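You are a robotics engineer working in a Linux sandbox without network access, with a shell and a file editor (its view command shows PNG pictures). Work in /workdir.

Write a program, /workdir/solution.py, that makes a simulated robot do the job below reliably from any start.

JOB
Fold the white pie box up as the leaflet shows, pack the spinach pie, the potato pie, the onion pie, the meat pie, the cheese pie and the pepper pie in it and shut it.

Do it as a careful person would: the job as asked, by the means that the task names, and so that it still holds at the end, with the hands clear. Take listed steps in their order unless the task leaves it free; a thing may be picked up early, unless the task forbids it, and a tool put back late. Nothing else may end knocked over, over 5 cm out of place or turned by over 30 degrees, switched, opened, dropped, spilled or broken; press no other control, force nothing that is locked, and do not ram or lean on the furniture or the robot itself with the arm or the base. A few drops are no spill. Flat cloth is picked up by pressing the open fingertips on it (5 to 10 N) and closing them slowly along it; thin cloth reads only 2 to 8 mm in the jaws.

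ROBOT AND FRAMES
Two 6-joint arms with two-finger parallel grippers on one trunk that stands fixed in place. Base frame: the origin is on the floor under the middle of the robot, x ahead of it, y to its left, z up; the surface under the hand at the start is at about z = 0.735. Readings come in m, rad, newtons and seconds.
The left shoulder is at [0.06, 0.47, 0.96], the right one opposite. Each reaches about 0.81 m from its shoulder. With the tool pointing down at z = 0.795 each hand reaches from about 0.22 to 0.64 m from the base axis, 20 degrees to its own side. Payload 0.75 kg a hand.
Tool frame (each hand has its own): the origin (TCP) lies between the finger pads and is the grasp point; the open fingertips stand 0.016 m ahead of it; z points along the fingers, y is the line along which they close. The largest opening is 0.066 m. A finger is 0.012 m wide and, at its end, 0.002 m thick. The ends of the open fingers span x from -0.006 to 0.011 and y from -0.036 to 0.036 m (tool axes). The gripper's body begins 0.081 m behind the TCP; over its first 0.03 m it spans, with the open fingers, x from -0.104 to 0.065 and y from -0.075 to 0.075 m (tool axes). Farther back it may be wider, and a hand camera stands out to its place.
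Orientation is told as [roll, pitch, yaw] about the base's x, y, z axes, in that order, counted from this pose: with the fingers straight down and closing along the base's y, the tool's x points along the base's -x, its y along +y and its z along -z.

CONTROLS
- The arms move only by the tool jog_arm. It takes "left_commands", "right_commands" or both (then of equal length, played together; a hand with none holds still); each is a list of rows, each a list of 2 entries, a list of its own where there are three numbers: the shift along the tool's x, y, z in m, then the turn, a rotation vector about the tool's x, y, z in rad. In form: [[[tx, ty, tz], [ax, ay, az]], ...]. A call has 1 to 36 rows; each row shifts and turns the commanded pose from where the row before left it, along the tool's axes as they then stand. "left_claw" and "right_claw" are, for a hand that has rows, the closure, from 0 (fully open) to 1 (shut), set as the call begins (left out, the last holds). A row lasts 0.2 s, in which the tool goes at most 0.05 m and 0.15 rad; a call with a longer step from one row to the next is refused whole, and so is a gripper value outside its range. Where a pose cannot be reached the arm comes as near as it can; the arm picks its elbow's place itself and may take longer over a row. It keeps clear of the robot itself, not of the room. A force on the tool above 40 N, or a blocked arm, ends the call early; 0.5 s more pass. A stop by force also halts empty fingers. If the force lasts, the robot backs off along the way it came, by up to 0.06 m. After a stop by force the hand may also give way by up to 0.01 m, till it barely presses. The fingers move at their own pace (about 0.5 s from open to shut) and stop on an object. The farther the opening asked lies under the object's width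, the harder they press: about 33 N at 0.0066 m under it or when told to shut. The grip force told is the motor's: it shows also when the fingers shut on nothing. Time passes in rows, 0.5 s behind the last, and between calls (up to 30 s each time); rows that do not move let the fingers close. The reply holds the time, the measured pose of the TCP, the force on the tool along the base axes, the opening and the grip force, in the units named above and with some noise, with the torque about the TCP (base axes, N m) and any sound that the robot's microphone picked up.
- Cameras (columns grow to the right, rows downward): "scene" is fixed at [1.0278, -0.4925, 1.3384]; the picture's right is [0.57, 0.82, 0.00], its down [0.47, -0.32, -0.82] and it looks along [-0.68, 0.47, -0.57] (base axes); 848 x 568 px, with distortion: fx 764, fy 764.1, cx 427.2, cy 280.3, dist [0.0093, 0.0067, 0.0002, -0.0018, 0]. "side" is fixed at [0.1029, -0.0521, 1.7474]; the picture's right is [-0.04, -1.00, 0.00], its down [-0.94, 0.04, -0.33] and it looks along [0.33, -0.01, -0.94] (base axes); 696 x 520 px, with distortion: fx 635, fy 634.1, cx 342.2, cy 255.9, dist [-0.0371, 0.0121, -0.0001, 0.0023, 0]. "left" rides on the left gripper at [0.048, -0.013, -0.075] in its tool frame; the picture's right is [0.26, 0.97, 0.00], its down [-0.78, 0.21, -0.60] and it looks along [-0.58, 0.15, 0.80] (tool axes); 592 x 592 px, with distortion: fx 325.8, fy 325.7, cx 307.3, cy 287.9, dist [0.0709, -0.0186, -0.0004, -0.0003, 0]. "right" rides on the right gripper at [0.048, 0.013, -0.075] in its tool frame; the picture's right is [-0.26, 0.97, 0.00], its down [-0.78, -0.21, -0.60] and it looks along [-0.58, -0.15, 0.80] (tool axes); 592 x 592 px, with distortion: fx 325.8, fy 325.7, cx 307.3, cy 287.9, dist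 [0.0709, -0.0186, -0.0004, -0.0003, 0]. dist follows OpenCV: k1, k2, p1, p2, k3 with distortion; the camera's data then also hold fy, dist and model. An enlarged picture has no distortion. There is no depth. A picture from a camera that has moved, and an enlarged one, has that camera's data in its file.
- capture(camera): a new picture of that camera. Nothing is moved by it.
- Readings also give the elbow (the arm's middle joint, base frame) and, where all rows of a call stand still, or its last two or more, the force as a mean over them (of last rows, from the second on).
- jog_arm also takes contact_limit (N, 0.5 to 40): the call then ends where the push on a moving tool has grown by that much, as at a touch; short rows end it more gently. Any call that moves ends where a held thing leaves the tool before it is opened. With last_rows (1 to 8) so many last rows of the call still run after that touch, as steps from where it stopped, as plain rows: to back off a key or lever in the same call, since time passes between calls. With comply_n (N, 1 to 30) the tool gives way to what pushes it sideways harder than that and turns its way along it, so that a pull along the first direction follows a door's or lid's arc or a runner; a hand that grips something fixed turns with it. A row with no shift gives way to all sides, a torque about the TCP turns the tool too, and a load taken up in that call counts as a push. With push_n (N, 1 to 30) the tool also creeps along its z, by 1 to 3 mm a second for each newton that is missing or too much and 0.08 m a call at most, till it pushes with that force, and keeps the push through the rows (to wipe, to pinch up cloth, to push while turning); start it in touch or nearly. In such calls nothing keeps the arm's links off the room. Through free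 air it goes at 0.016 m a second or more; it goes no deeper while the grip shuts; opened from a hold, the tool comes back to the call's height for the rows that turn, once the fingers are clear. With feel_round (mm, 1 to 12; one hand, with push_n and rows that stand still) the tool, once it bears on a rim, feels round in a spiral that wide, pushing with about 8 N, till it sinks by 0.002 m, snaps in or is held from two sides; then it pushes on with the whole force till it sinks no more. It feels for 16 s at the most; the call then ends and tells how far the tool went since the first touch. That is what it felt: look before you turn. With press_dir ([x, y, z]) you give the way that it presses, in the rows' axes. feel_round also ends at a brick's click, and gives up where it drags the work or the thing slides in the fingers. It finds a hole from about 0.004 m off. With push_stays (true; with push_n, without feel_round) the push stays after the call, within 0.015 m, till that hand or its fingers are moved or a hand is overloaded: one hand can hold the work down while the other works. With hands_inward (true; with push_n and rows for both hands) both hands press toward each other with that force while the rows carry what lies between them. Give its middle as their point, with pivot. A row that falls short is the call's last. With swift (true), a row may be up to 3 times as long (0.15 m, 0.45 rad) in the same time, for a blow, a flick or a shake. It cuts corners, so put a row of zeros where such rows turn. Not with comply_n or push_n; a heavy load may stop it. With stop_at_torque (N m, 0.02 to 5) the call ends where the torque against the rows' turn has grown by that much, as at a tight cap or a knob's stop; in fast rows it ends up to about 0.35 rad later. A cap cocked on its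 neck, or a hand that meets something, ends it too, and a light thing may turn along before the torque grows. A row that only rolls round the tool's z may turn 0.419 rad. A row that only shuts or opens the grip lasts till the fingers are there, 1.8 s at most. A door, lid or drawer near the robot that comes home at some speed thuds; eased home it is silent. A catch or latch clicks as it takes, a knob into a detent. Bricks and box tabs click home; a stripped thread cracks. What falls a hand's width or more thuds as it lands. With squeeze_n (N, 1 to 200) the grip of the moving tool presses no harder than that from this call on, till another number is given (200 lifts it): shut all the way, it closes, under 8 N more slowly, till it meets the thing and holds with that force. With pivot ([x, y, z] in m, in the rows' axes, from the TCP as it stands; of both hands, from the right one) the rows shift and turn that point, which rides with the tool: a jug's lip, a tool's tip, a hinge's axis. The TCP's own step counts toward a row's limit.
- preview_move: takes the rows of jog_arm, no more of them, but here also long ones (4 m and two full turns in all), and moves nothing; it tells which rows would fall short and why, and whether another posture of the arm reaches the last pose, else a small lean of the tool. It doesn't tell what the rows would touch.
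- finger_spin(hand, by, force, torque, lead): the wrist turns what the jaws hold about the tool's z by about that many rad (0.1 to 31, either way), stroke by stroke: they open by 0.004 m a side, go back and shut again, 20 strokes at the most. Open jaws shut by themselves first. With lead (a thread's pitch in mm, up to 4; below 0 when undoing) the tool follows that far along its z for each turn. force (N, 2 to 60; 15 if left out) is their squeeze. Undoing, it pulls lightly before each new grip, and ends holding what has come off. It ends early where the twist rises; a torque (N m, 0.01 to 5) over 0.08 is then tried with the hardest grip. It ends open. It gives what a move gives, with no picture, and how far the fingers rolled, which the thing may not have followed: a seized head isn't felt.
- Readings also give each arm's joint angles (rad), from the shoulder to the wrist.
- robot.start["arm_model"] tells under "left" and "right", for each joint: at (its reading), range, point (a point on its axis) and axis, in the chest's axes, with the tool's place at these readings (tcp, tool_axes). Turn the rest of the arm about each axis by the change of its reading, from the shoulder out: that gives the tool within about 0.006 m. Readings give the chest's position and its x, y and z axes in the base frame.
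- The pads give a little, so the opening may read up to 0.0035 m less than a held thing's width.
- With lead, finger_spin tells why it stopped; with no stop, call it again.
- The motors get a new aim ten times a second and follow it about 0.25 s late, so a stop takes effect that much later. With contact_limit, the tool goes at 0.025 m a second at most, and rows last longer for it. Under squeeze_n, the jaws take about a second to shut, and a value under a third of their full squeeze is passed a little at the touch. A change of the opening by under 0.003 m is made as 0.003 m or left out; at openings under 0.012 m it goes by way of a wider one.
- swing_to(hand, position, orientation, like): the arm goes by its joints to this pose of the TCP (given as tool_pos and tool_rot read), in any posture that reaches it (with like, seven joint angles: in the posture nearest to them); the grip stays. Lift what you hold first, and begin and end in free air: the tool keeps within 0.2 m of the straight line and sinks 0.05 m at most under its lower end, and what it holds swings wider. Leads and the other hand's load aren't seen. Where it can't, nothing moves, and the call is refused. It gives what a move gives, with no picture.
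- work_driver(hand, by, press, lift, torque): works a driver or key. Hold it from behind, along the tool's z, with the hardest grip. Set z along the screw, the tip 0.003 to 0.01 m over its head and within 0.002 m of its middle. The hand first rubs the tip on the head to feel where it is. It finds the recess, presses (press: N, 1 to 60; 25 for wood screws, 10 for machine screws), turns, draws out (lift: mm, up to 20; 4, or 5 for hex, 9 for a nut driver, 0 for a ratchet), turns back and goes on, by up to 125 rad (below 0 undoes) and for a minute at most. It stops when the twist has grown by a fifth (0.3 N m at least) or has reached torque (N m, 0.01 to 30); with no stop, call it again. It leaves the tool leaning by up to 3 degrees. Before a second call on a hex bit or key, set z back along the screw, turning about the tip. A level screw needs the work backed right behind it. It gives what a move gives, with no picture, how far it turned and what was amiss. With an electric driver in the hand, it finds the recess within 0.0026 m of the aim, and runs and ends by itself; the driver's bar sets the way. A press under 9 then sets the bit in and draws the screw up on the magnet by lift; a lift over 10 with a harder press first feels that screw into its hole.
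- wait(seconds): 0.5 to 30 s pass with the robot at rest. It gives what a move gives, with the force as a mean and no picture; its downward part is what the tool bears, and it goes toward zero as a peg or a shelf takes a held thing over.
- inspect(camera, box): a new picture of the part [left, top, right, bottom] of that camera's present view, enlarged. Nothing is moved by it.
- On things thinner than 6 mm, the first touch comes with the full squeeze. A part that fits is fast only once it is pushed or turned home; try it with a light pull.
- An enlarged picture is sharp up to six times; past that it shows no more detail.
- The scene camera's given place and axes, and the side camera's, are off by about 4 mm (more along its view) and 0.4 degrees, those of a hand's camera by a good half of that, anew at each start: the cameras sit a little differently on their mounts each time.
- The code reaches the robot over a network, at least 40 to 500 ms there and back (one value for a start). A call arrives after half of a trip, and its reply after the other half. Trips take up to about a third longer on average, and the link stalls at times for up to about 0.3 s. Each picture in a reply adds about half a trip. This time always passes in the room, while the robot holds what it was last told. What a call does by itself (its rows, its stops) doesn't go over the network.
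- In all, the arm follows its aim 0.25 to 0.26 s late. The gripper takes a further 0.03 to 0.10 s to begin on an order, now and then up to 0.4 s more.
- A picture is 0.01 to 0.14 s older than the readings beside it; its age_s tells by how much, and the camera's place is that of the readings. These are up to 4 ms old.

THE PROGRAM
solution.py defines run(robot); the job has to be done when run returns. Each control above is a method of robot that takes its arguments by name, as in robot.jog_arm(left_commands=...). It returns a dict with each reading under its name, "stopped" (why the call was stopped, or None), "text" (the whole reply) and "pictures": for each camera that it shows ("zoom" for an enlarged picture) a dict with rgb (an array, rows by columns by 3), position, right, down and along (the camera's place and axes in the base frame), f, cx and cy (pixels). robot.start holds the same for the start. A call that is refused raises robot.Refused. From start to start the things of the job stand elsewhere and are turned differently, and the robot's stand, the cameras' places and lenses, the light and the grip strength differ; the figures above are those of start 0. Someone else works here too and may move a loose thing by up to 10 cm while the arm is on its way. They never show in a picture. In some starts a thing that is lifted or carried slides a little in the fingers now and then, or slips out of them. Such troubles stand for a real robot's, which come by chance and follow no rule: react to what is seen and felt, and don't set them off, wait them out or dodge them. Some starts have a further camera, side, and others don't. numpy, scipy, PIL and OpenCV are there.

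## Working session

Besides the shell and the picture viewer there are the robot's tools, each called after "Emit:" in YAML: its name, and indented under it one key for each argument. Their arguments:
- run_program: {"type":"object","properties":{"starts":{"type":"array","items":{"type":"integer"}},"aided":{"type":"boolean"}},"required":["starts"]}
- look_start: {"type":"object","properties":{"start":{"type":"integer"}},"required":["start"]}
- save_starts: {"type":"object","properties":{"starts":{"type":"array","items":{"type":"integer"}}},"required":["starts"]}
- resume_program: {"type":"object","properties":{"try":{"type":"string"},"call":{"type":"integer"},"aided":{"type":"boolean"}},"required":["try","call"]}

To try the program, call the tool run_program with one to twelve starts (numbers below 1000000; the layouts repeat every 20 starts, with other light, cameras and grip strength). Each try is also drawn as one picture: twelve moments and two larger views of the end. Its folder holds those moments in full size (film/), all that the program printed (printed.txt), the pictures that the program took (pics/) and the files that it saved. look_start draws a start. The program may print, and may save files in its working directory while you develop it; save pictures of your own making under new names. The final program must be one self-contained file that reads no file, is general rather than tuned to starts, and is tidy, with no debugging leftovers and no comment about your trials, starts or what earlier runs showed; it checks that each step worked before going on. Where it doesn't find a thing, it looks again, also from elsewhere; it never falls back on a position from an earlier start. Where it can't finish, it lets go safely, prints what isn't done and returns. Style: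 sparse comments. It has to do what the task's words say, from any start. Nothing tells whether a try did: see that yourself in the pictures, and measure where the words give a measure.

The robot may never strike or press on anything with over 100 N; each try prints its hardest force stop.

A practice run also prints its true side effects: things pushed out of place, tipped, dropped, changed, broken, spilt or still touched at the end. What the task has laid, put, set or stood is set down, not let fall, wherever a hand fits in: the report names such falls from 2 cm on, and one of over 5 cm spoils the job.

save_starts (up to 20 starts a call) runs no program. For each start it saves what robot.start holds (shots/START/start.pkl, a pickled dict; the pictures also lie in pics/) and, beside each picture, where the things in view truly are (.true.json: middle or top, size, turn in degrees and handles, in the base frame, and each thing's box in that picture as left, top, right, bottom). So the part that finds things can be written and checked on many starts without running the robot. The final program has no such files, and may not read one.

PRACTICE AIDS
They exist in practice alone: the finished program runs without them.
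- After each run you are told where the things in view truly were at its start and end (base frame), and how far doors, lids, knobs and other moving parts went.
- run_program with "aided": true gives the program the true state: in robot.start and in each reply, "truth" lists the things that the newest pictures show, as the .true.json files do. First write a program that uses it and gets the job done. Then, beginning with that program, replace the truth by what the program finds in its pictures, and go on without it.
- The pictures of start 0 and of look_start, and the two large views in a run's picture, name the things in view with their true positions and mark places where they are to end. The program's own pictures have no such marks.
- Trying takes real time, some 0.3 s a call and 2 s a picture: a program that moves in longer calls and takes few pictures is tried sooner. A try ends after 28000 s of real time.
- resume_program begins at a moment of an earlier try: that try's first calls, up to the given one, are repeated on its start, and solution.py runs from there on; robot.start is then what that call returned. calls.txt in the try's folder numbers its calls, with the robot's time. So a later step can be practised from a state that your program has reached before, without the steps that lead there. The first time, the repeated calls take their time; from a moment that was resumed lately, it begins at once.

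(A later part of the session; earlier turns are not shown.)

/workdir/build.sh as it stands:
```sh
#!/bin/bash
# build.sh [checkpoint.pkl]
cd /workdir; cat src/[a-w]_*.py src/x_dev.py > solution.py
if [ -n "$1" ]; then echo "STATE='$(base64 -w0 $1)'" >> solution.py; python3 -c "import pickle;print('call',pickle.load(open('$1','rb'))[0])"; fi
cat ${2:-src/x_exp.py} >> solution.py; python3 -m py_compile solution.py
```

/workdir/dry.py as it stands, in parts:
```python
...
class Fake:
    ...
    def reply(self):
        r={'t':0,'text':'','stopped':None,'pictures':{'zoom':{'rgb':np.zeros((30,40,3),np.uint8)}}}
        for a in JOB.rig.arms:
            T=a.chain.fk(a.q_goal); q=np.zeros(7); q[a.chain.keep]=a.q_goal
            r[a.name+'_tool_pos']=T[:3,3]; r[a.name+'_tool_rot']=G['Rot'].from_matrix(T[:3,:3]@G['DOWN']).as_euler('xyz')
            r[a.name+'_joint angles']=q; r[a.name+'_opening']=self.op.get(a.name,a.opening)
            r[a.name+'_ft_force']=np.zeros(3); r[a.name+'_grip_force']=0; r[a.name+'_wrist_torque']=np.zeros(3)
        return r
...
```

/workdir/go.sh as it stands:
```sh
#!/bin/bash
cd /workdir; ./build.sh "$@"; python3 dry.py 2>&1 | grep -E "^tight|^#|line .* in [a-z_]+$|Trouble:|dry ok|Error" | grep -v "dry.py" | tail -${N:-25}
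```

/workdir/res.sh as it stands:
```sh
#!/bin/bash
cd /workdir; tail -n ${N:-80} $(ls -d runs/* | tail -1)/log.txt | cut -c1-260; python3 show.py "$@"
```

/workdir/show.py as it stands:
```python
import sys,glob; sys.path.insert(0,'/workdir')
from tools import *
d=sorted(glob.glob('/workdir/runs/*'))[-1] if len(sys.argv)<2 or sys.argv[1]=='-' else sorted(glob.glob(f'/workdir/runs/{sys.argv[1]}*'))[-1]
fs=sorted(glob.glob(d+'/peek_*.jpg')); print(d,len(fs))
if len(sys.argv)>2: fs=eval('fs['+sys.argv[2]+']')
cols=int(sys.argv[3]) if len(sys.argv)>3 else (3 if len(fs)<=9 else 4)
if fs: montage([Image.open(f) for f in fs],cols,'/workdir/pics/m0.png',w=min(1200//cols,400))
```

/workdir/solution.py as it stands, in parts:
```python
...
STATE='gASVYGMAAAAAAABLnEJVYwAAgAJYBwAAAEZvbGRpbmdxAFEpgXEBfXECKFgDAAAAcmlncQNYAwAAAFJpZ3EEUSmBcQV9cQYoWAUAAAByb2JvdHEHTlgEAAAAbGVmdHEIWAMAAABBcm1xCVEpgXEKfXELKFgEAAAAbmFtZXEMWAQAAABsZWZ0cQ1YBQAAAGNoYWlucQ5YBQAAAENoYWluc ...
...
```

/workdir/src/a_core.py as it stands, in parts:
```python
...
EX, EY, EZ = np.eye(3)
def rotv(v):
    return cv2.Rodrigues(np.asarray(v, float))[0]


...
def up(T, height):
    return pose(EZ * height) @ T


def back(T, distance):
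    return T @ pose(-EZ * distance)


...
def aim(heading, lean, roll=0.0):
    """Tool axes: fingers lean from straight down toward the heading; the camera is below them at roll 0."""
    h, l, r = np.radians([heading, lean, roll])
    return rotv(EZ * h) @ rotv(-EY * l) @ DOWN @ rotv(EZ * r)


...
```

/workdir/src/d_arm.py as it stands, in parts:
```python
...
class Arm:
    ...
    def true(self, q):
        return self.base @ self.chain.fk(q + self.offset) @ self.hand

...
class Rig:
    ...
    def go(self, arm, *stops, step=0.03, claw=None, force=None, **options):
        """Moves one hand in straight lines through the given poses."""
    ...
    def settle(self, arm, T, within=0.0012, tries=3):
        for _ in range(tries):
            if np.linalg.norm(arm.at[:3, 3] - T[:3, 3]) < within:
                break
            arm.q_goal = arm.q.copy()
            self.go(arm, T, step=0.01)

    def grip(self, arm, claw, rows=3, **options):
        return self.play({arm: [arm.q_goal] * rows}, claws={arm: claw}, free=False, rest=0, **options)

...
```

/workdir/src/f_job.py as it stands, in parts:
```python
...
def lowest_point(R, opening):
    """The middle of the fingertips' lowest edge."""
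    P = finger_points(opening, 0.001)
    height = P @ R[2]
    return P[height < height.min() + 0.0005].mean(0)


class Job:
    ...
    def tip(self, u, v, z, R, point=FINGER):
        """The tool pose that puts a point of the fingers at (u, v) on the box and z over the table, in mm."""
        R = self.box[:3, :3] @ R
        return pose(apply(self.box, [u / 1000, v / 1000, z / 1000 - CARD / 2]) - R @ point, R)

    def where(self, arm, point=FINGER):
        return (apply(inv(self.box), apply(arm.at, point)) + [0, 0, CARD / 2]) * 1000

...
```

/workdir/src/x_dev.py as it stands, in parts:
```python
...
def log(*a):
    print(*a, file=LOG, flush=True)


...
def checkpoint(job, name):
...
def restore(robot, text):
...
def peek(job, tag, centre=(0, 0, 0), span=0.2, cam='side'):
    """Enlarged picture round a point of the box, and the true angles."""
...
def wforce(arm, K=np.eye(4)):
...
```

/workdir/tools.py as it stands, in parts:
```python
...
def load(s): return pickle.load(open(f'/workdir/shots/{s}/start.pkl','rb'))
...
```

```bash
cd /workdir && ./res.sh; ls pics | head -50
```

```text
look 160 caged x=411.0 y=62.0 yaw=0.0 front=90 top=65 inner=115 ear-=90 heel+=99 heel-=91 ear+=90 side+=88 side-=90 0
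CHECKPOINT watch 160
@ 162 pinched 0.0081 ear-=90 top=65 inner=115 front=90 side+=88 heel+=99 ear+=90 x=411.0 y=62.0 yaw=0.0 z 0 tilt 0
    [ 0.1  0.6 -1.9] 22.2 [-37.5 -94.4  24.6]
@ 164 14 0.0142 ear-=90 top=56 inner=110 front=89 side+=88 heel+=99 ear+=90 x=411.0 y=61.0 yaw=0.0 z 0 tilt 0
    [ 0.1  0.2 -1.7] 2.1 [-38.6 -93.3  24. ]
@ 166 10 0.0087 ear-=90 top=56 inner=113 front=90 side+=88 heel+=99 ear+=90 x=410.0 y=63.0 yaw=0.0 z 1 tilt 0
    [-0.1 -0.2 -1.2] 9.7 [-38.8 -92.7  23.4]
@ 168 shut 0.0078 ear-=90 top=58 inner=121 front=91 side+=88 heel+=99 ear+=90 x=411.0 y=64.0 yaw=0.0 z 2 tilt 1
    [-0.4 -0.5 -0.4] 31.3 [-38.7 -92.5  23.1]
@ 170 push 15 0.0078 ear-=90 top=59 inner=120 front=91 side+=88 heel+=99 ear+=90 x=410.0 y=64.0 yaw=0.0 z 2 tilt 1
    [ -0.4  -0.5 -14.6] 30.8 [-38.7 -92.7  22.9]
stopped: stopped in row 4 (right hand): the force on the tool passed its limit at 40 N (the readings are from after the stop); th
Traceback (most recent call last):
  File "solution.py", line 1022, in run
    experiment(robot)
    ~~~~~~~~~~^^^^^^^
  File "solution.py", line 1144, in experiment
    rig.go(arm, T0, force=-f * EZ, rest=3)
    ~~~~~~^^^^^^^^^^^^^^^^^^^^^^^^^^^^^^^^
  File "solution.py", line 543, in go
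    return self.follow({arm: path}, claws=None if claw is None else {arm: claw},
           ~~~~~~~~~~~^^^^^^^^^^^^^^^^^^^^^^^^^^^^^^^^^^^^^^^^^^^^^^^^^^^^^^^^^^
  File "solution.py", line 535, in follow
    return self.play({arm: arm.joints(path) for arm, path in paths.items()}, **options)
           ~~~~~~~~~^^^^^^^^^^^^^^^^^^^^^^^^^^^^^^^^^^^^^^^^^^^^^^^^^^^^^^^^^^^^^^^^^^^
  File "solution.py", line 523, in play
    raise Trouble('a hand ran into something')
<run_path>.Trouble: a hand ran into something

/workdir/runs/054_start13 5
m0.png
m1.png
```

View /workdir/pics/m0.png

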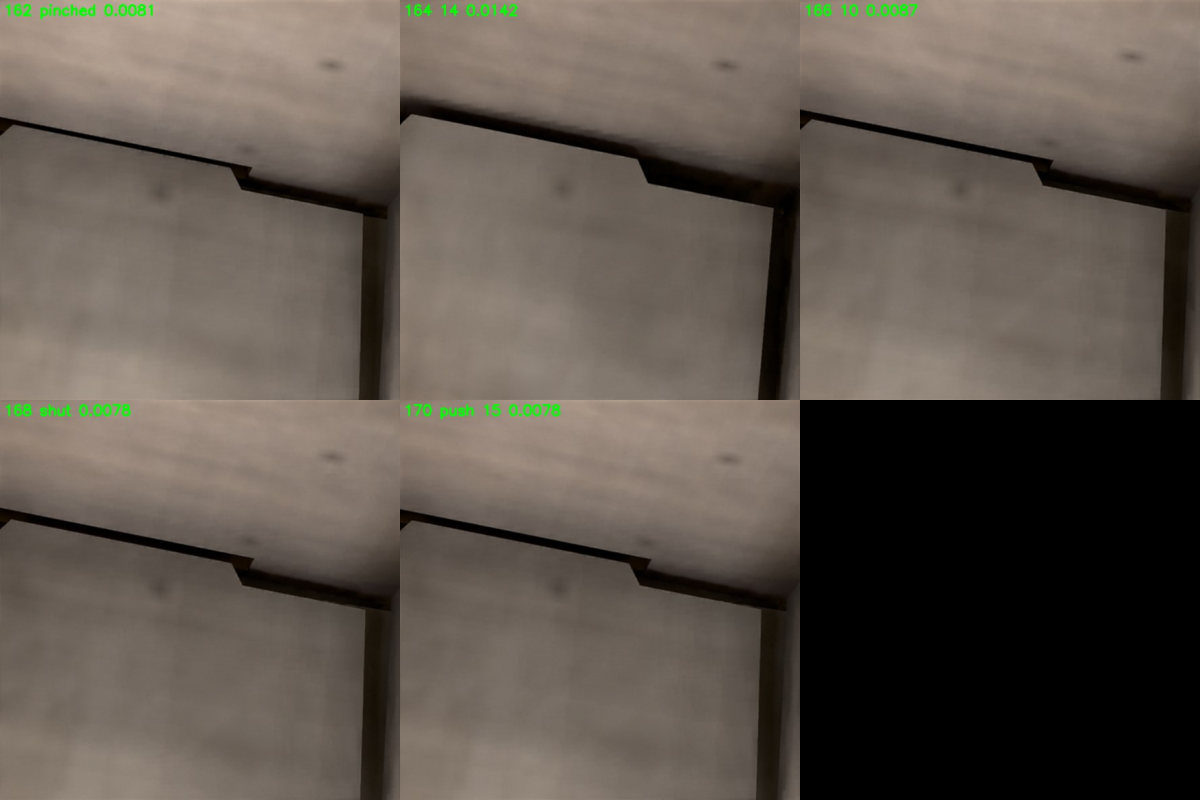

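View /workdir/start0/pics/000_scene.png

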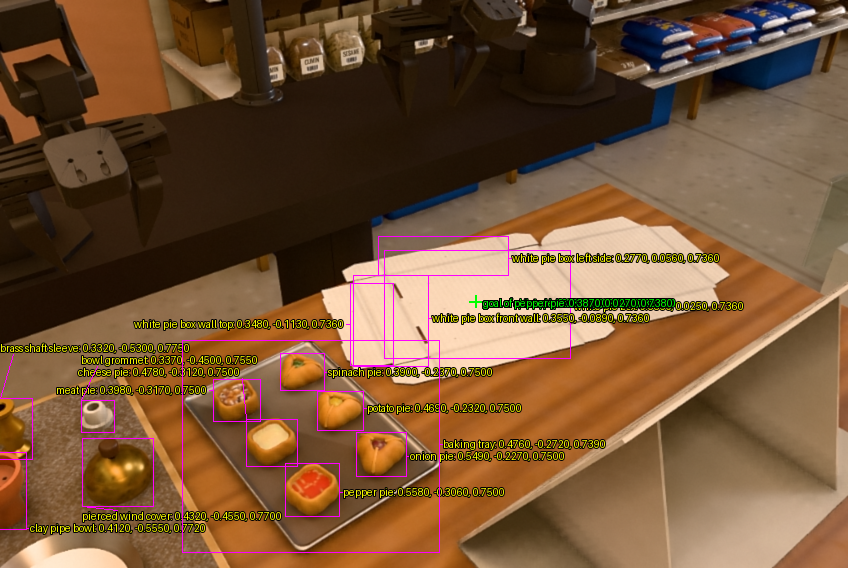

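```bash
cd /workdir && python3 -c "
import json
j=json.load(open('shots/13/pics/'+[f for f in __import__('os').listdir('shots/13/pics') if f.endswith('side.true.json') or f.endswith('scene.true.json')][0]))
for t in j['things']: print({k:v for k,v in t.items() if k!='box'})
print([k for k in j])
"; tail -30 runs/054_start13/printed.txt | cut -c1-600
```

```text
{'name': 'white pie box', 'centre': [0.437, 0.024, 0.736], 'size': [0.183, 0.193, 0.003], 'yaw': -1.0, 'tilt': 0, 'foot_top_z': [0.735, 0.738]}
{'name': 'spinach pie', 'centre': [0.407, -0.229, 0.75], 'size': [0.051, 0.049, 0.022], 'yaw': -99.0, 'tilt': 0, 'foot_top_z': [0.739, 0.761]}
{'name': 'white pie box inside', 'top': [0.437, 0.026, 0.738], 'size': [0.156, 0.156], 'yaw': -1.0}
{'name': 'potato pie', 'centre': [0.487, -0.234, 0.75], 'size': [0.051, 0.049, 0.022], 'yaw': -90.0, 'tilt': 0, 'foot_top_z': [0.739, 0.761]}
{'name': 'onion pie', 'centre': [0.567, -0.239, 0.75], 'size': [0.051, 0.049, 0.022], 'yaw': -81.0, 'tilt': 0, 'foot_top_z': [0.739, 0.761]}
{'name': 'meat pie', 'centre': [0.406, -0.31, 0.75], 'size': [0.044, 0.044, 0.022], 'yaw': -99.0, 'tilt': 0, 'foot_top_z': [0.739, 0.761]}
{'name': 'cheese pie', 'centre': [0.486, -0.314, 0.75], 'size': [0.044, 0.044, 0.022], 'yaw': -90.0, 'tilt': 0, 'foot_top_z': [0.739, 0.761]}
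{'name': 'pepper pie', 'centre': [0.566, -0.319, 0.75], 'size': [0.044, 0.044, 0.022], 'yaw': -81.0, 'tilt': 0, 'foot_top_z': [0.739, 0.761]}
{'name': 'pierced wind cover', 'centre': [0.432, -0.455, 0.77], 'size': [0.063, 0.063, 0.052], 'yaw': -90.0, 'tilt': 0, 'foot_top_z': [0.744, 0.796]}
{'name': 'baking tray', 'centre': [0.488, -0.274, 0.739], 'size': [0.17, 0.26, 0.008], 'yaw': -93.0, 'tilt': 0, 'foot_top_z': [0.735, 0.743]}
{'name': 'bowl grommet', 'centre': [0.337, -0.45, 0.755], 'size': [0.032, 0.032, 0.022], 'yaw': -90.0, 'tilt': 0, 'foot_top_z': [0.744, 0.766]}
{'name': 'brass shaft sleeve', 'centre': [0.332, -0.53, 0.775], 'size': [0.032, 0.032, 0.062], 'yaw': -90.0, 'tilt': 0, 'foot_top_z': [0.744, 0.806]}
{'name': 'clay pipe bowl', 'centre': [0.412, -0.555, 0.772], 'size': [0.055, 0.055, 0.056], 'yaw': -90.0, 'tilt': 0, 'foot_top_z': [0.744, 0.8]}
{'name': 'white pie box inner wall', 'centre': [0.433, -0.143, 0.736], 'handles': [[0.433, -0.156, 0.736]], 'moves': 'turns', 'axis': [-1.0, 0.02, 0.0], 'pivot': [0.433, -0.122, 0.736], 'now': 0.0, 'shut_open': [90.0, 0.0]}
{'name': 'white pie box left side', 'centre': [0.323, 0.027, 0.736], 'moves': 'turns', 'axis': [0.02, 1.0, 0.0], 'pivot': [0.345, 0.026, 0.736], 'now': 0.0, 'shut_open': [90.0, 0.0]}
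{'name': 'white pie box wall top', 'centre': [0.433, -0.119, 0.736], 'moves': 'turns', 'axis': [-1.0, 0.02, 0.0], 'pivot': [0.434, -0.115, 0.736], 'now': 0.0, 'shut_open': [90.0, 0.0]}
['time_s', 'things']
EXC
```

```bash
cd /workdir && for r in 051 052 053; do echo == $r; sed -n '/^def experiment/,$p' runs/${r}_start13/solution.py; cat runs/${r}_start13/log.txt | cut -c1-220 | head -30; done; python3 show.py 051
```

```text
== 051
def experiment(robot):
    job = self = restore(robot, STATE); job.__class__ = Folding; rig = job.rig
    arm, left = self.right, self.left

    def see(tag):
        peek(self, f'{tag} {arm.opening}', (0, -100, 0), 0.12); log('   ', wforce(left), rig.reply['right_grip_force'], self.where(arm), self.where(left, P))
    R = aim(-90, 50, 0); P = lowest_point(R, 0)
    T0 = arm.goal
    rig.grip(arm, 1 - 0.0105 / 0.066)
    rig.go(arm, up(turn_about(apply(T0, FINGER), EY, np.radians(-28)) @ T0, -0.008), step=0.008, free=False)
    see('loose')
    job.let_go(left, 0.025, 0.04)
    job.look(left, 'caged')
    T = self.tip(62, -91, 47.5, R, P)
    rig.go(left, self.tip(40, -10, 85, R, P), self.tip(62, -85, 62, R, P), up(T, 0.008), claw=1)
    see('over')
    checkpoint(job, 'over')
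    for f in (3, 8, 14, 20):
        rig.go(left, up(T, -0.002), step=0.003, force=-f * EZ, rest=3)
        see(f'push {f}')
    rig.go(left, up(T, 0.015), self.tip(40, -10, 85, R, P))
    rig.go(arm, T0, claw=0.6, free=False); rig.go(arm, up(T0, 0.06))
    see('off')
@ 159 loose 0.0142 ear-=90 top=56 inner=112 front=89 heel-=91 side-=90 heel+=99 x=412.0 y=62.0 yaw=0.0 z 1 tilt 0
    [ 0.  -1.7  2.7] 2.2 [-36.9 -89.6  21.9] [-91.4  57.6  18.1]
look 162 caged x=410.0 y=64.0 yaw=0.0 front=91 top=57 inner=120 ear-=90 heel+=99 heel-=91 ear+=82 side+=88 side-=88 0
@ 164 over 0.0096 ear-=90 top=56 inner=120 front=91 heel-=91 side-=88 side+=88 heel+=99 x=409.0 y=65.0 yaw=0.8 z 1 tilt 0
    [-0.3 -0.7 -0.3] 6.9 [-37.7 -93.8  21.7] [ 66.9 -90.1  60.2]
CHECKPOINT over 164
@ 166 push 3 0.0096 ear-=90 top=56 inner=121 front=91 heel-=91 side-=88 side+=88 heel+=98 x=411.0 y=64.0 yaw=-0.8 z 1 tilt 0
    [-0.5 -0.3  0.5] 6.9 [-37.9 -94.1  22.1] [ 61.4 -84.2  34.3]
@ 168 push 8 0.0096 ear-=90 top=56 inner=121 front=91 heel-=91 side-=88 side+=88 heel+=98 x=411.0 y=65.0 yaw=0.0 z 1 tilt 0
    [ 0.4 -1.5 -0.4] 9.6 [-37.6 -93.2  22.1] [ 59.3 -77.   20.7]
@ 170 push 14 0.0099 ear-=90 top=55 inner=117 front=90 side-=88 side+=88 heel+=98 x=411.0 y=64.0 yaw=-0.3 z 0 tilt 0
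    [ 0.6 -1.8 -1.1] 6.3 [-37.7 -93.4  22.2] [ 55.3 -67.    3.9]
@ 172 push 20 0.0139 ear-=90 top=55 inner=114 front=90 heel-=91 side-=88 side+=88 heel+=98 x=410.0 y=65.0 yaw=-0.3 z 0 tilt 0
    [ 1.2 -1.6 -4.4] 1.6 [-38.4 -92.5  22.7] [ 54.7 -65.8   3.6]
@ 176 off 0.0267 ear-=89 top=46 inner=99 front=87 side-=87 side+=87 heel+=98 x=408.0 y=49.0 yaw=0.0 z 43 tilt 9
    [ 0.6 -1.9 -1.9] 1.7 [-41.2 -98.1  77.6] [39.4 -7.8 86.7]
== 052
def experiment(robot):
    job = self = restore(robot, STATE); job.__class__ = Folding; rig = job.rig
    arm, left = self.right, self.left

    def see(tag):
        peek(self, f'{tag} {arm.opening}', (0, -100, 0), 0.12); log('   ', wforce(arm), rig.reply['right_grip_force'], self.where(arm))
    T0 = arm.goal
    see('start')
    rig.grip(arm, 1 - 0.022 / 0.066)
    see('22')
    rig.go(arm, up(T0, 0.004), step=0.002, free=False)
    see('raised')
    rig.grip(arm, 1)
    see('shut')
    rig.go(arm, up(T0, 0.008), step=0.002, free=False, rest=3)
    see('raised')
    rig.grip(arm, 1 - 0.0105 / 0.066)
    see('loose')
    rig.go(arm, up(T0, -0.003), step=0.002, free=False, rest=3)
    see('down')
    checkpoint(job, 'f')
    rig.go(arm, T0, claw=0.2, free=False); rig.go(arm, up(T0, 0.06))
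    see('off')
@ 162 start 0.0157 ear-=90 top=97 inner=60 front=88 heel-=91 side-=90 ear+=90 x=412.0 y=62.0 yaw=0.0 z 0 tilt 0
Traceback (most recent call last):
  File "solution.py", line 1022, in run
    experiment(robot)
    ~~~~~~~~~~^^^^^^^
  File "solution.py", line 1132, in experiment
    see('start')
    ~~~^^^^^^^^^
  File "solution.py", line 1130, in see
    peek(self, f'{tag} {arm.opening}', (0, -100, 0), 0.12); log('   ', wforce(arm), rig.reply['right_grip_force'], self.where(arm))
                                                                                    ~~~~~~~~~^^^^^^^^^^^^^^^^^^^^
TypeError: 'NoneType' object is not subscriptable

== 053
def experiment(robot):
    job = self = restore(robot, STATE); job.__class__ = Folding; rig = job.rig
    arm, left = self.right, self.left

    def see(tag):
        peek(self, f'{tag} {arm.opening}', (0, -100, 0), 0.12); log('   ', wforce(arm), rig.reply['right_grip_force'], self.where(arm))
    T0 = arm.goal
    see('start')
    rig.grip(arm, 1 - 0.022 / 0.066)
    see('22')
    rig.go(arm, up(T0, 0.004), step=0.002, free=False)
    see('raised')
    rig.grip(arm, 1)
    see('shut')
    rig.go(arm, up(T0, 0.008), step=0.002, free=False, rest=3)
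    see('raised')
    rig.grip(arm, 1 - 0.0105 / 0.066)
    see('loose')
    rig.go(arm, up(T0, -0.003), step=0.002, free=False, rest=3)
    see('down')
    checkpoint(job, 'f')
    rig.go(arm, T0, claw=0.2, free=False); rig.go(arm, up(T0, 0.06))
    see('off')
@ 162 start 0.0157 ear-=90 top=97 inner=60 front=88 heel-=91 side-=90 side+=90 x=412.0 y=62.0 yaw=0.0 z 0 tilt 0
    [ 0.6  0.3 -5. ] 32.6 [-38.  -89.2  26.5]
@ 164 22 0.022 ear-=90 top=96 inner=54 front=88 heel-=91 side-=90 side+=90 x=411.0 y=61.0 yaw=-0.3 z 1 tilt 0
    [ 0.9  0.2 -4.7] 1.5 [-41.5 -87.3  22.9]
@ 166 raised 0.0223 ear-=90 top=96 inner=53 front=88 heel-=91 side-=90 side+=90 x=411.0 y=60.0 yaw=-0.3 z 1 tilt 0
    [-0.1 -0.9 -1.6] 2.4 [-41.6 -87.1  23.3]
@ 168 shut 0.0168 ear-=90 top=95 inner=64 front=88 heel-=91 side-=90 side+=90 x=412.0 y=61.0 yaw=0.0 z 1 tilt 0
    [ 0.  -0.5 -1.9] 33.3 [-40.3 -88.8  23.5]
@ 170 raised 0.0168 ear-=90 top=94 inner=65 front=88 heel-=91 side-=90 side+=90 x=411.0 y=61.0 yaw=0.0 z 1 tilt 0
    [-0.3 -0.9 -0.6] 32.6 [-40.6 -89.2  24.4]
@ 172 loose 0.0165 ear-=90 top=93 inner=66 front=88 heel-=91 side-=90 side+=90 x=411.0 y=61.0 yaw=0.0 z 1 tilt 0
    [-0.2 -0.9 -0.6] 32.2 [-40.6 -89.3  24.8]
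@ 174 down 0.0165 ear-=90 top=92 inner=68 front=89 heel-=91 side-=90 side+=89 x=412.0 y=62.0 yaw=0.0 z 1 tilt 0
    [ 0.5  0.3 -5. ] 31.3 [-39.  -87.7  23.1]
CHECKPOINT f 174
@ 177 off 0.0525 ear-=87 top=56 inner=37 front=52 heel-=91 side-=90 heel+=99 x=411.0 y=60.0 yaw=-0.8 z 1 tilt 0
    [ 0.  -0.2  0.6] 0.0 [-44.9 -91.   75.1]
/workdir/runs/051_start13 7
```

View /workdir/pics/m0.png

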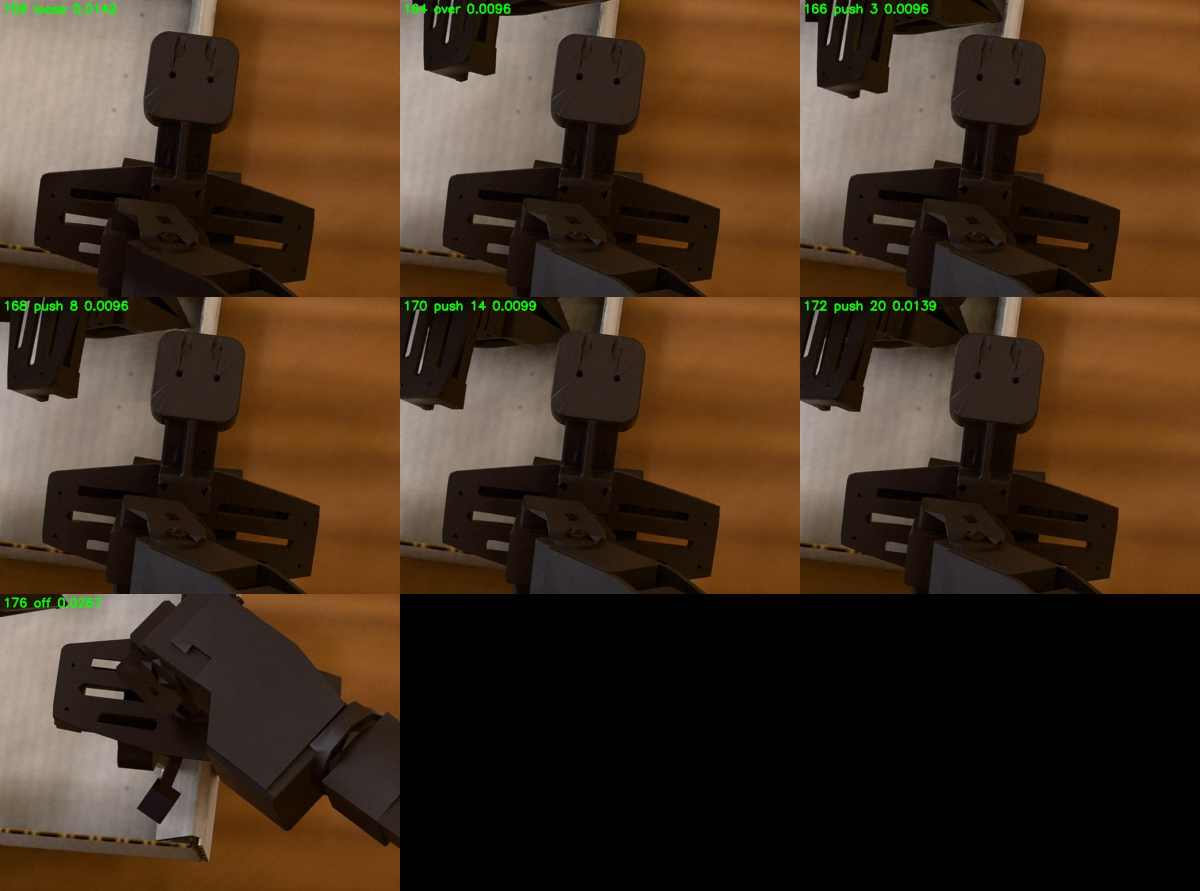

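```bash
cd /workdir && cat > src/x_exp.py <<'EOF'


def experiment(robot):
    job = self = restore(robot, STATE); job.__class__ = Folding; rig = job.rig
    arm, left = self.right, self.left

    def see(tag):
        peek(self, f'{tag} {arm.opening}', (40, -95, 30), 0.08); log('   ', wforce(left), rig.reply['right_grip_force'], self.where(arm), self.where(left, P))
    R = rotv(EY * 0.3) @ aim(-90, 30, 0); P = lowest_point(R, 0)
    T = self.tip(62, -93, 50, R, P)
    rig.go(left, up(T, 0.012), step=0.01, claw=1)
    rig.settle(left, up(T, 0.008))
    see('over')
    rig.go(left, up(T, -0.004), step=0.003, free=False, rest=2)
    see('touch')
    for f in (3, 7, 12, 18):
        rig.go(left, up(T, -0.004), step=0.003, force=-f * EZ, rest=3)
        see(f'push {f}')
    checkpoint(job, 'pushed')
    rig.go(left, up(T, 0.015), self.tip(40, -10, 85, R, P))
    see('L off')
    rig.grip(arm, 0.2); rig.go(arm, back(arm.goal, 0.06))
    see('off')
EOF
./go.sh runs/051_start13/ck_over.pkl
```

```text
call 164
    f=Fake(); G['experiment'](f); print('dry ok',f.n,'calls',f.rows,'rows')
  File "solution.py", line 1133, in experiment
  File "solution.py", line 543, in go
  File "solution.py", line 535, in follow
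  File "solution.py", line 445, in joints
sol.Trouble: the left hand cannot reach [0.475, -0.028, 0.815] [0.7, 1.22, 0.19, 0.58, 1.48, -0.76]
```

```bash
cd /workdir && sed -i 's/R = rotv(EY \* 0.3) @ aim(-90, 30, 0)/R = aim(-85, 38, 0)/; s/T = self.tip(62, -93, 50/T = self.tip(62, -94, 50/' src/x_exp.py && ./go.sh runs/051_start13/ck_over.pkl
```

```text
call 164
tight experiment:1133 {'hands': -3}
tight experiment:1134 {'hands': -3}
tight experiment:1136 {'hands': -3}
tight experiment:1139 {'hands': -3}
tight experiment:1139 {'hands': -3}
tight experiment:1139 {'hands': -3}
tight experiment:1139 {'hands': -3}
tight experiment:1142 {'hands': -3}
dry ok 10 calls 42 rows
```

```bash
cd /workdir && sed -i 's/R = aim(-85, 38, 0)/R = aim(-97, 44, 0)/; s/T = self.tip(62, -94, 50/T = self.tip(66, -94, 50/' src/x_exp.py && ./go.sh runs/051_start13/ck_over.pkl
```

```text
call 164
dry ok 10 calls 43 rows
```

Emit:
resume_program:
  try: "051_start13"
  call: 164
  aided: true

```text
start 13: the program ran to its end; ended at 328 s after 20 calls; force stops 0; side effects: none; picture: runs/055_start13/film.png
truly, at the start (base frame, m): white pie box middle [0.437, 0.024, 0.736], turned -1.0 degrees; spinach pie middle [0.407, -0.229, 0.75], turned -99.0 degrees; white pie box inside top [0.437, 0.026, 0.738], turned -1.0 degrees; potato pie middle [0.487, -0.234, 0.75], turned -90.0 degrees; onion pie middle [0.567, -0.239, 0.75], turned -81.0 degrees; meat pie middle [0.406, -0.31, 0.75], turned -99.0 degrees; cheese pie middle [0.486, -0.314, 0.75], turned -90.0 degrees; pepper pie middle [0.566, -0.319, 0.75], turned -81.0 degrees; pierced wind cover middle [0.432, -0.455, 0.77], turned -90.0 degrees; baking tray middle [0.488, -0.274, 0.739], turned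 -93.0 degrees; bowl grommet middle [0.337, -0.45, 0.755], turned -90.0 degrees; brass shaft sleeve middle [0.332, -0.53, 0.775], turned -90.0 degrees; clay pipe bowl middle [0.412, -0.555, 0.772], turned -90.0 degrees; white pie box inner wall middle [0.433, -0.143, 0.736], turned to 0.0 degrees (shut 90.0, open 0.0); white pie box left side middle [0.323, 0.027, 0.736], turned to 0.0 degrees (shut 90.0, open 0.0); white pie box wall top middle [0.433, -0.119, 0.736], turned to 0.0 degrees (shut 90.0, open 0.0)
truly, at the end (base frame, m): white pie box middle [0.402, 0.061, 0.737], turned 0.0 degrees; spinach pie middle [0.407, -0.229, 0.75], turned -99.0 degrees; white pie box inside top [0.402, 0.062, 0.738], turned 0.0 degrees; potato pie middle [0.487, -0.234, 0.75], turned -90.0 degrees; onion pie middle [0.567, -0.239, 0.75], turned -81.0 degrees; meat pie middle [0.406, -0.31, 0.75], turned -99.0 degrees; cheese pie middle [0.486, -0.314, 0.75], turned -90.0 degrees; pepper pie middle [0.566, -0.319, 0.75], turned -81.0 degrees; white pie box left front ear middle [0.335, -0.035, 0.762], turned to 86.2 degrees (shut 90.0, open 0.0); white pie box inner wall middle [0.403, -0.043, 0.785], turned to 71.6 degrees (shut 90.0, open 0.0); white pie box wall top middle [0.403, -0.063, 0.774], turned to 34.3 degrees (shut 90.0, open 0.0); white pie box front wall middle [0.403, -0.049, 0.754], turned to 52.1 degrees (shut 90.0, open 0.0); white pie box right side middle [0.497, 0.061, 0.758], turned to 81.3 degrees (shut 90.0, open 0.0); white pie box left side middle [0.307, 0.06, 0.758], turned to 81.9 degrees (shut 90.0, open 0.0); white pie box right back ear middle [0.472, 0.151, 0.761], turned to 98.3 degrees (shut 90.0, open 0.0); white pie box right front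 ear middle [0.471, -0.036, 0.762], turned to 82.4 degrees (shut 90.0, open 0.0)
truly, parts that move: white pie box inner wall turns from 90 (shut) to 0 (open) degrees: 0 at the start, 0 to 121.5 on the way, 71.6 at the end; white pie box left side turns from 90 (shut) to 0 (open) degrees: 0 at the start, 0 to 90.3 on the way, 81.9 at the end; white pie box wall top turns from 90 (shut) to 0 (open) degrees: 0 at the start, 0 to 65.1 on the way, 34.3 at the end; white pie box left front ear turns from 90 (shut) to 0 (open) degrees: 89.8 at the start, 86.2 to 90 on the way, 86.2 at the end; white pie box front wall turns from 90 (shut) to 0 (open) degrees: 90.3 at the start, 52.1 to 90.7 on the way, 52.1 at the end; white pie box left back ear turns from 90 (shut) to 0 (open) degrees: 91.1 at the start, 90.7 to 91.1 on the way, 90.7 at the end; white pie box back wall turns from 90 (shut) to 0 (open) degrees: -0 at the start, -0.1 to -0 on the way, -0.1 at the end; white pie box right side turns from 90 (shut) to 0 (open) degrees: 87.9 at the start, 81.3 to 87.9 on the way, 81.3 at the end
```

```bash
cd /workdir && ./res.sh
```

```text
@ 169 over 0.0136 ear-=90 top=55 inner=117 front=90 side-=88 side+=88 heel+=98 ear+=90 x=410.0 y=64.0 yaw=0.3 z 1 tilt 0
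    [-0.2 -0.7 -0.7] 2.7 [-38.3 -93.8  22.5] [ 67.2 -91.2  55.4]
@ 171 touch 0.0142 ear-=90 top=54 inner=114 front=90 side-=87 side+=87 heel+=98 ear+=90 x=408.0 y=65.0 yaw=1.9 z 0 tilt 0
    [ 1.4 -2.9 -2.3] 1.7 [-37.9 -93.   22.7] [ 68.6 -94.7  49.7]
@ 173 push 3 0.0099 ear-=90 top=57 inner=120 front=91 side-=88 side+=88 heel+=98 heel-=91 x=405.0 y=68.0 yaw=2.9 z 0 tilt 0
    [-1.   2.2  0.1] 5.1 [-38.8 -92.5  23. ] [ 66.6 -94.3  44.8]
@ 175 push 7 0.0096 ear-=90 top=57 inner=120 front=91 side-=88 side+=88 heel+=98 heel-=91 x=404.0 y=69.0 yaw=4.0 z 1 tilt 0
    [-0.4  2.1 -1.3] 8.2 [-39.2 -91.5  22.8] [ 66.4 -92.2  44.2]
@ 177 push 12 0.0099 ear-=90 top=58 inner=120 front=91 side-=88 side+=88 heel+=98 heel-=91 x=401.0 y=70.0 yaw=5.1 z 0 tilt 0
    [ 0.6  2.6 -1. ] 5.7 [-39.4 -91.2  22.9] [ 66.  -89.5  43.7]
@ 179 push 18 0.0096 ear-=90 top=60 inner=119 front=91 side-=88 side+=88 heel+=98 heel-=91 x=400.0 y=71.0 yaw=5.9 z 0 tilt 0
    [-0.2  6.2  0.5] 7.6 [-39.6 -90.9  23.2] [ 65.8 -88.4  43.6]
CHECKPOINT pushed 179
@ 181 L off 0.0096 ear-=90 top=55 inner=121 front=91 side-=88 side+=88 heel+=98 ear+=90 x=409.0 y=67.0 yaw=1.4 z 1 tilt 0
    [-0.1 -0.3 -0.5] 7.3 [-38.3 -92.2  23.3] [39.7 -9.2 85.9]
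@ 184 off 0.0531 ear-=86 top=34 inner=72 front=52 side-=82 side+=81 heel+=98 ear+=82 x=402.0 y=61.0 yaw=0.3 z 1 tilt 0
    [-0.6  0.3  0.1] 0.1 [-67.  -97.2  64.8] [39.8 -8.9 86.4]
/workdir/runs/055_start13 8
```

View /workdir/pics/m0.png

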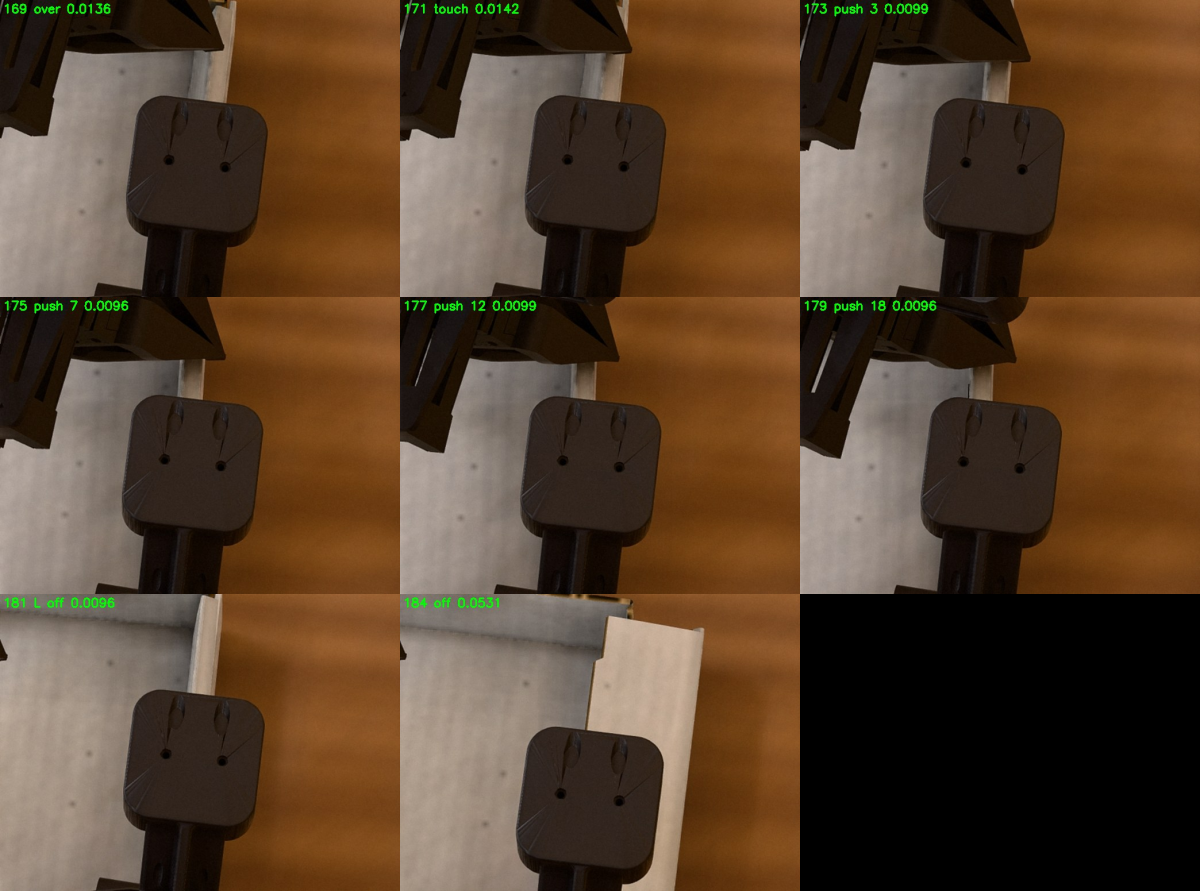

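```bash
cd /workdir && python3 -c "
import pickle,numpy as np
np.set_printoptions(suppress=True,precision=1,linewidth=200)
for n,name,qc,q,J,f in pickle.load(open('runs/055_start13/trace.pkl','rb')):
    if name=='left': print(n,(qc-q)*1000,np.degrees(q),f)
"; tail -22 runs/055_start13/calls.txt | cut -c1-200
```

```text
165 [  7.2  34.2  14.8  -9.8  -3.4 -15.8] [ 39.   57.3  54.5  47.6  52.3 -80.1] [-12.5   9.5   3.1  -0.1  -0.1   0.1]
166 [  5.5  36.4  22.8  -2.1  -1.8 -20.9] [ 39.1  57.4  55.5  48.4  51.4 -81.3] [ 2.3 -0.4  3.2  0.1  0.1 -0.2]
167 [  6.1  33.1  24.1 -14.3   0.7  -8.1] [ 39.1  57.6  55.5  49.4  51.7 -82.3] [ 1.8 -1.3  2.6  0.  -0.2  0.1]
168 [  6.1  -7.1  17.4 -12.4  -0.8  -8.8] [ 39.1  57.5  55.9  48.5  51.5 -81.6] [11.3 -9.  -5.1 -0.   0.2 -0.2]
170 [  5.6  31.   21.9  -4.8 -14.2 -24.4] [ 39.1  58.9  54.5  49.3  51.5 -82.1] [-11.4   9.5   3.9   0.1   0.1  -0.1]
172 [ -0.5  40.5  25.7 -30.2   4.5 -12.2] [ 39.5  58.8  55.4  48.7  50.5 -82.8] [ 9.7 -9.2  7.1 -0.1  0.1  0. ]
174 [ -3.1  53.6  33.6 -45.7   1.6 -11.3] [ 39.6  58.6  55.3  47.   50.7 -82.9] [ 2.  -5.8 12.1 -0.3 -0.1  0.2]
176 [ -9.6  71.3  45.9 -50.4  -3.  -16.6] [ 40.   58.3  55.   43.9  51.1 -82.6] [-2.1 -4.9 18.1 -0.3 -0.1  0.3]
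178 [-18.6  94.3  51.6 -75.1   6.9 -11. ] [ 40.5  57.8  55.2  41.3  50.6 -82.9] [ 10.6 -18.1  25.7  -0.3   0.2   0.1]
180 [ -0.4  -2.6  13.6 -16.7  -3.3  -9.1] [ 33.5  40.6  83.5  56.3  49.  -97.1] [10.4 -6.6 -4.7  0.1  0.1 -0.2]
182 [ -0.7   0.1   9.7 -18.3   1.   -8.9] [ 33.5  40.4  83.7  56.4  48.7 -97.2] [ 9.9 -6.9 -4.7  0.1  0.1 -0.1]
183 [ -0.4   0.4   9.9 -17.9   0.5  -9.2] [ 33.5  40.4  83.7  56.4  48.7 -97.1] [ 9.1 -6.4 -5.4  0.1  0.1 -0.2]
163 304.0 s jog_arm
164 304.1 s inspect
165 306.1 s jog_arm
166 307.6 s jog_arm
167 309.2 s jog_arm
168 310.8 s jog_arm
169 310.9 s inspect
170 313.5 s jog_arm
171 313.6 s inspect
172 315.1 s jog_arm
173 315.2 s inspect
174 317.2 s jog_arm
175 317.3 s inspect
176 319.4 s jog_arm
177 319.5 s inspect
178 321.6 s jog_arm
179 321.7 s inspect
180 324.6 s jog_arm
181 324.7 s inspect
182 326.6 s jog_arm
183 327.8 s jog_arm
184 327.9 s inspect
```

```bash
cd /workdir && python3 -c "
import pickle,numpy as np,glob
np.set_printoptions(suppress=True,precision=2,linewidth=200)
for n,name,qc,q,J,f in pickle.load(open('runs/055_start13/trace.pkl','rb')):
    if name=='left': print(n,(qc-q)*1000,-J.T@f)
E=[];T=[]
for d in sorted(glob.glob('runs/0[45]*/trace.pkl')):
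    for n,name,qc,q,J,f in pickle.load(open(d,'rb')):
        E.append(qc-q);T.append(-J.T@f)
E=np.array(E);T=np.array(T)
for j in range(6):
    p=np.polyfit(E[:,j],T[:,j],1); print(j,p,np.std(T[:,j]-np.polyval(p,E[:,j])),E[:,j].std()*1000)
"
```

```text
165 [  7.2   34.25  14.85  -9.81  -3.44 -15.78] [-1.99 -0.1  -2.74  0.23 -2.55 -0.01]
166 [  5.48  36.45  22.75  -2.08  -1.82 -20.86] [ 0.79  2.14  1.46 -0.23  0.27  0.02]
167 [  6.09  33.13  24.06 -14.3    0.69  -8.14] [ 0.47  2.11  1.62 -0.28  0.66  0.04]
168 [  6.05  -7.11  17.4  -12.43  -0.83  -8.81] [ 1.6  -1.16  1.9  -0.15  2.24  0.01]
170 [  5.58  30.97  21.85  -4.77 -14.2  -24.39] [-1.74  0.05 -2.61  0.31 -2.66 -0.  ]
172 [ -0.52  40.48  25.66 -30.16   4.51 -12.19] [ 0.95  6.74  6.09 -1.61  2.33 -0.03]
174 [ -3.15  53.61  33.57 -45.74   1.63 -11.33] [-1.21  8.76  5.84 -2.08  1.1  -0.12]
176 [ -9.58  71.28  45.9  -50.36  -2.96 -16.58] [-2.82 11.97  6.96 -2.66  0.55 -0.1 ]
178 [-18.6   94.32  51.58 -75.05   6.85 -10.96] [-2.22 19.54 14.38 -4.32  3.7  -0.18]
180 [ -0.38  -2.56  13.6  -16.68  -3.26  -9.07] [ 1.51 -1.24  2.22 -0.27  1.98  0.02]
182 [ -0.68   0.05   9.73 -18.3    1.01  -8.86] [ 1.2  -1.25  2.15 -0.33  1.88  0.  ]
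183 [ -0.4    0.36   9.92 -17.88   0.53  -9.25] [ 1.04 -1.73  1.68 -0.14  1.75  0.07]
0 [18.37  0.06] 0.8351735411827085 11.943630036115657
1 [71.45  0.67] 2.8943276429786424 31.014838532872453
2 [63.78  0.44] 2.7149522978007066 18.396902340262603
3 [ 5.93 -0.1 ] 0.6173344349496942 35.375029483747376
4 [23.52  0.04] 1.4953118397840288 10.509595729442715
5 [ 0.3  -0.04] 0.14312169365894026 41.88310228556391
```

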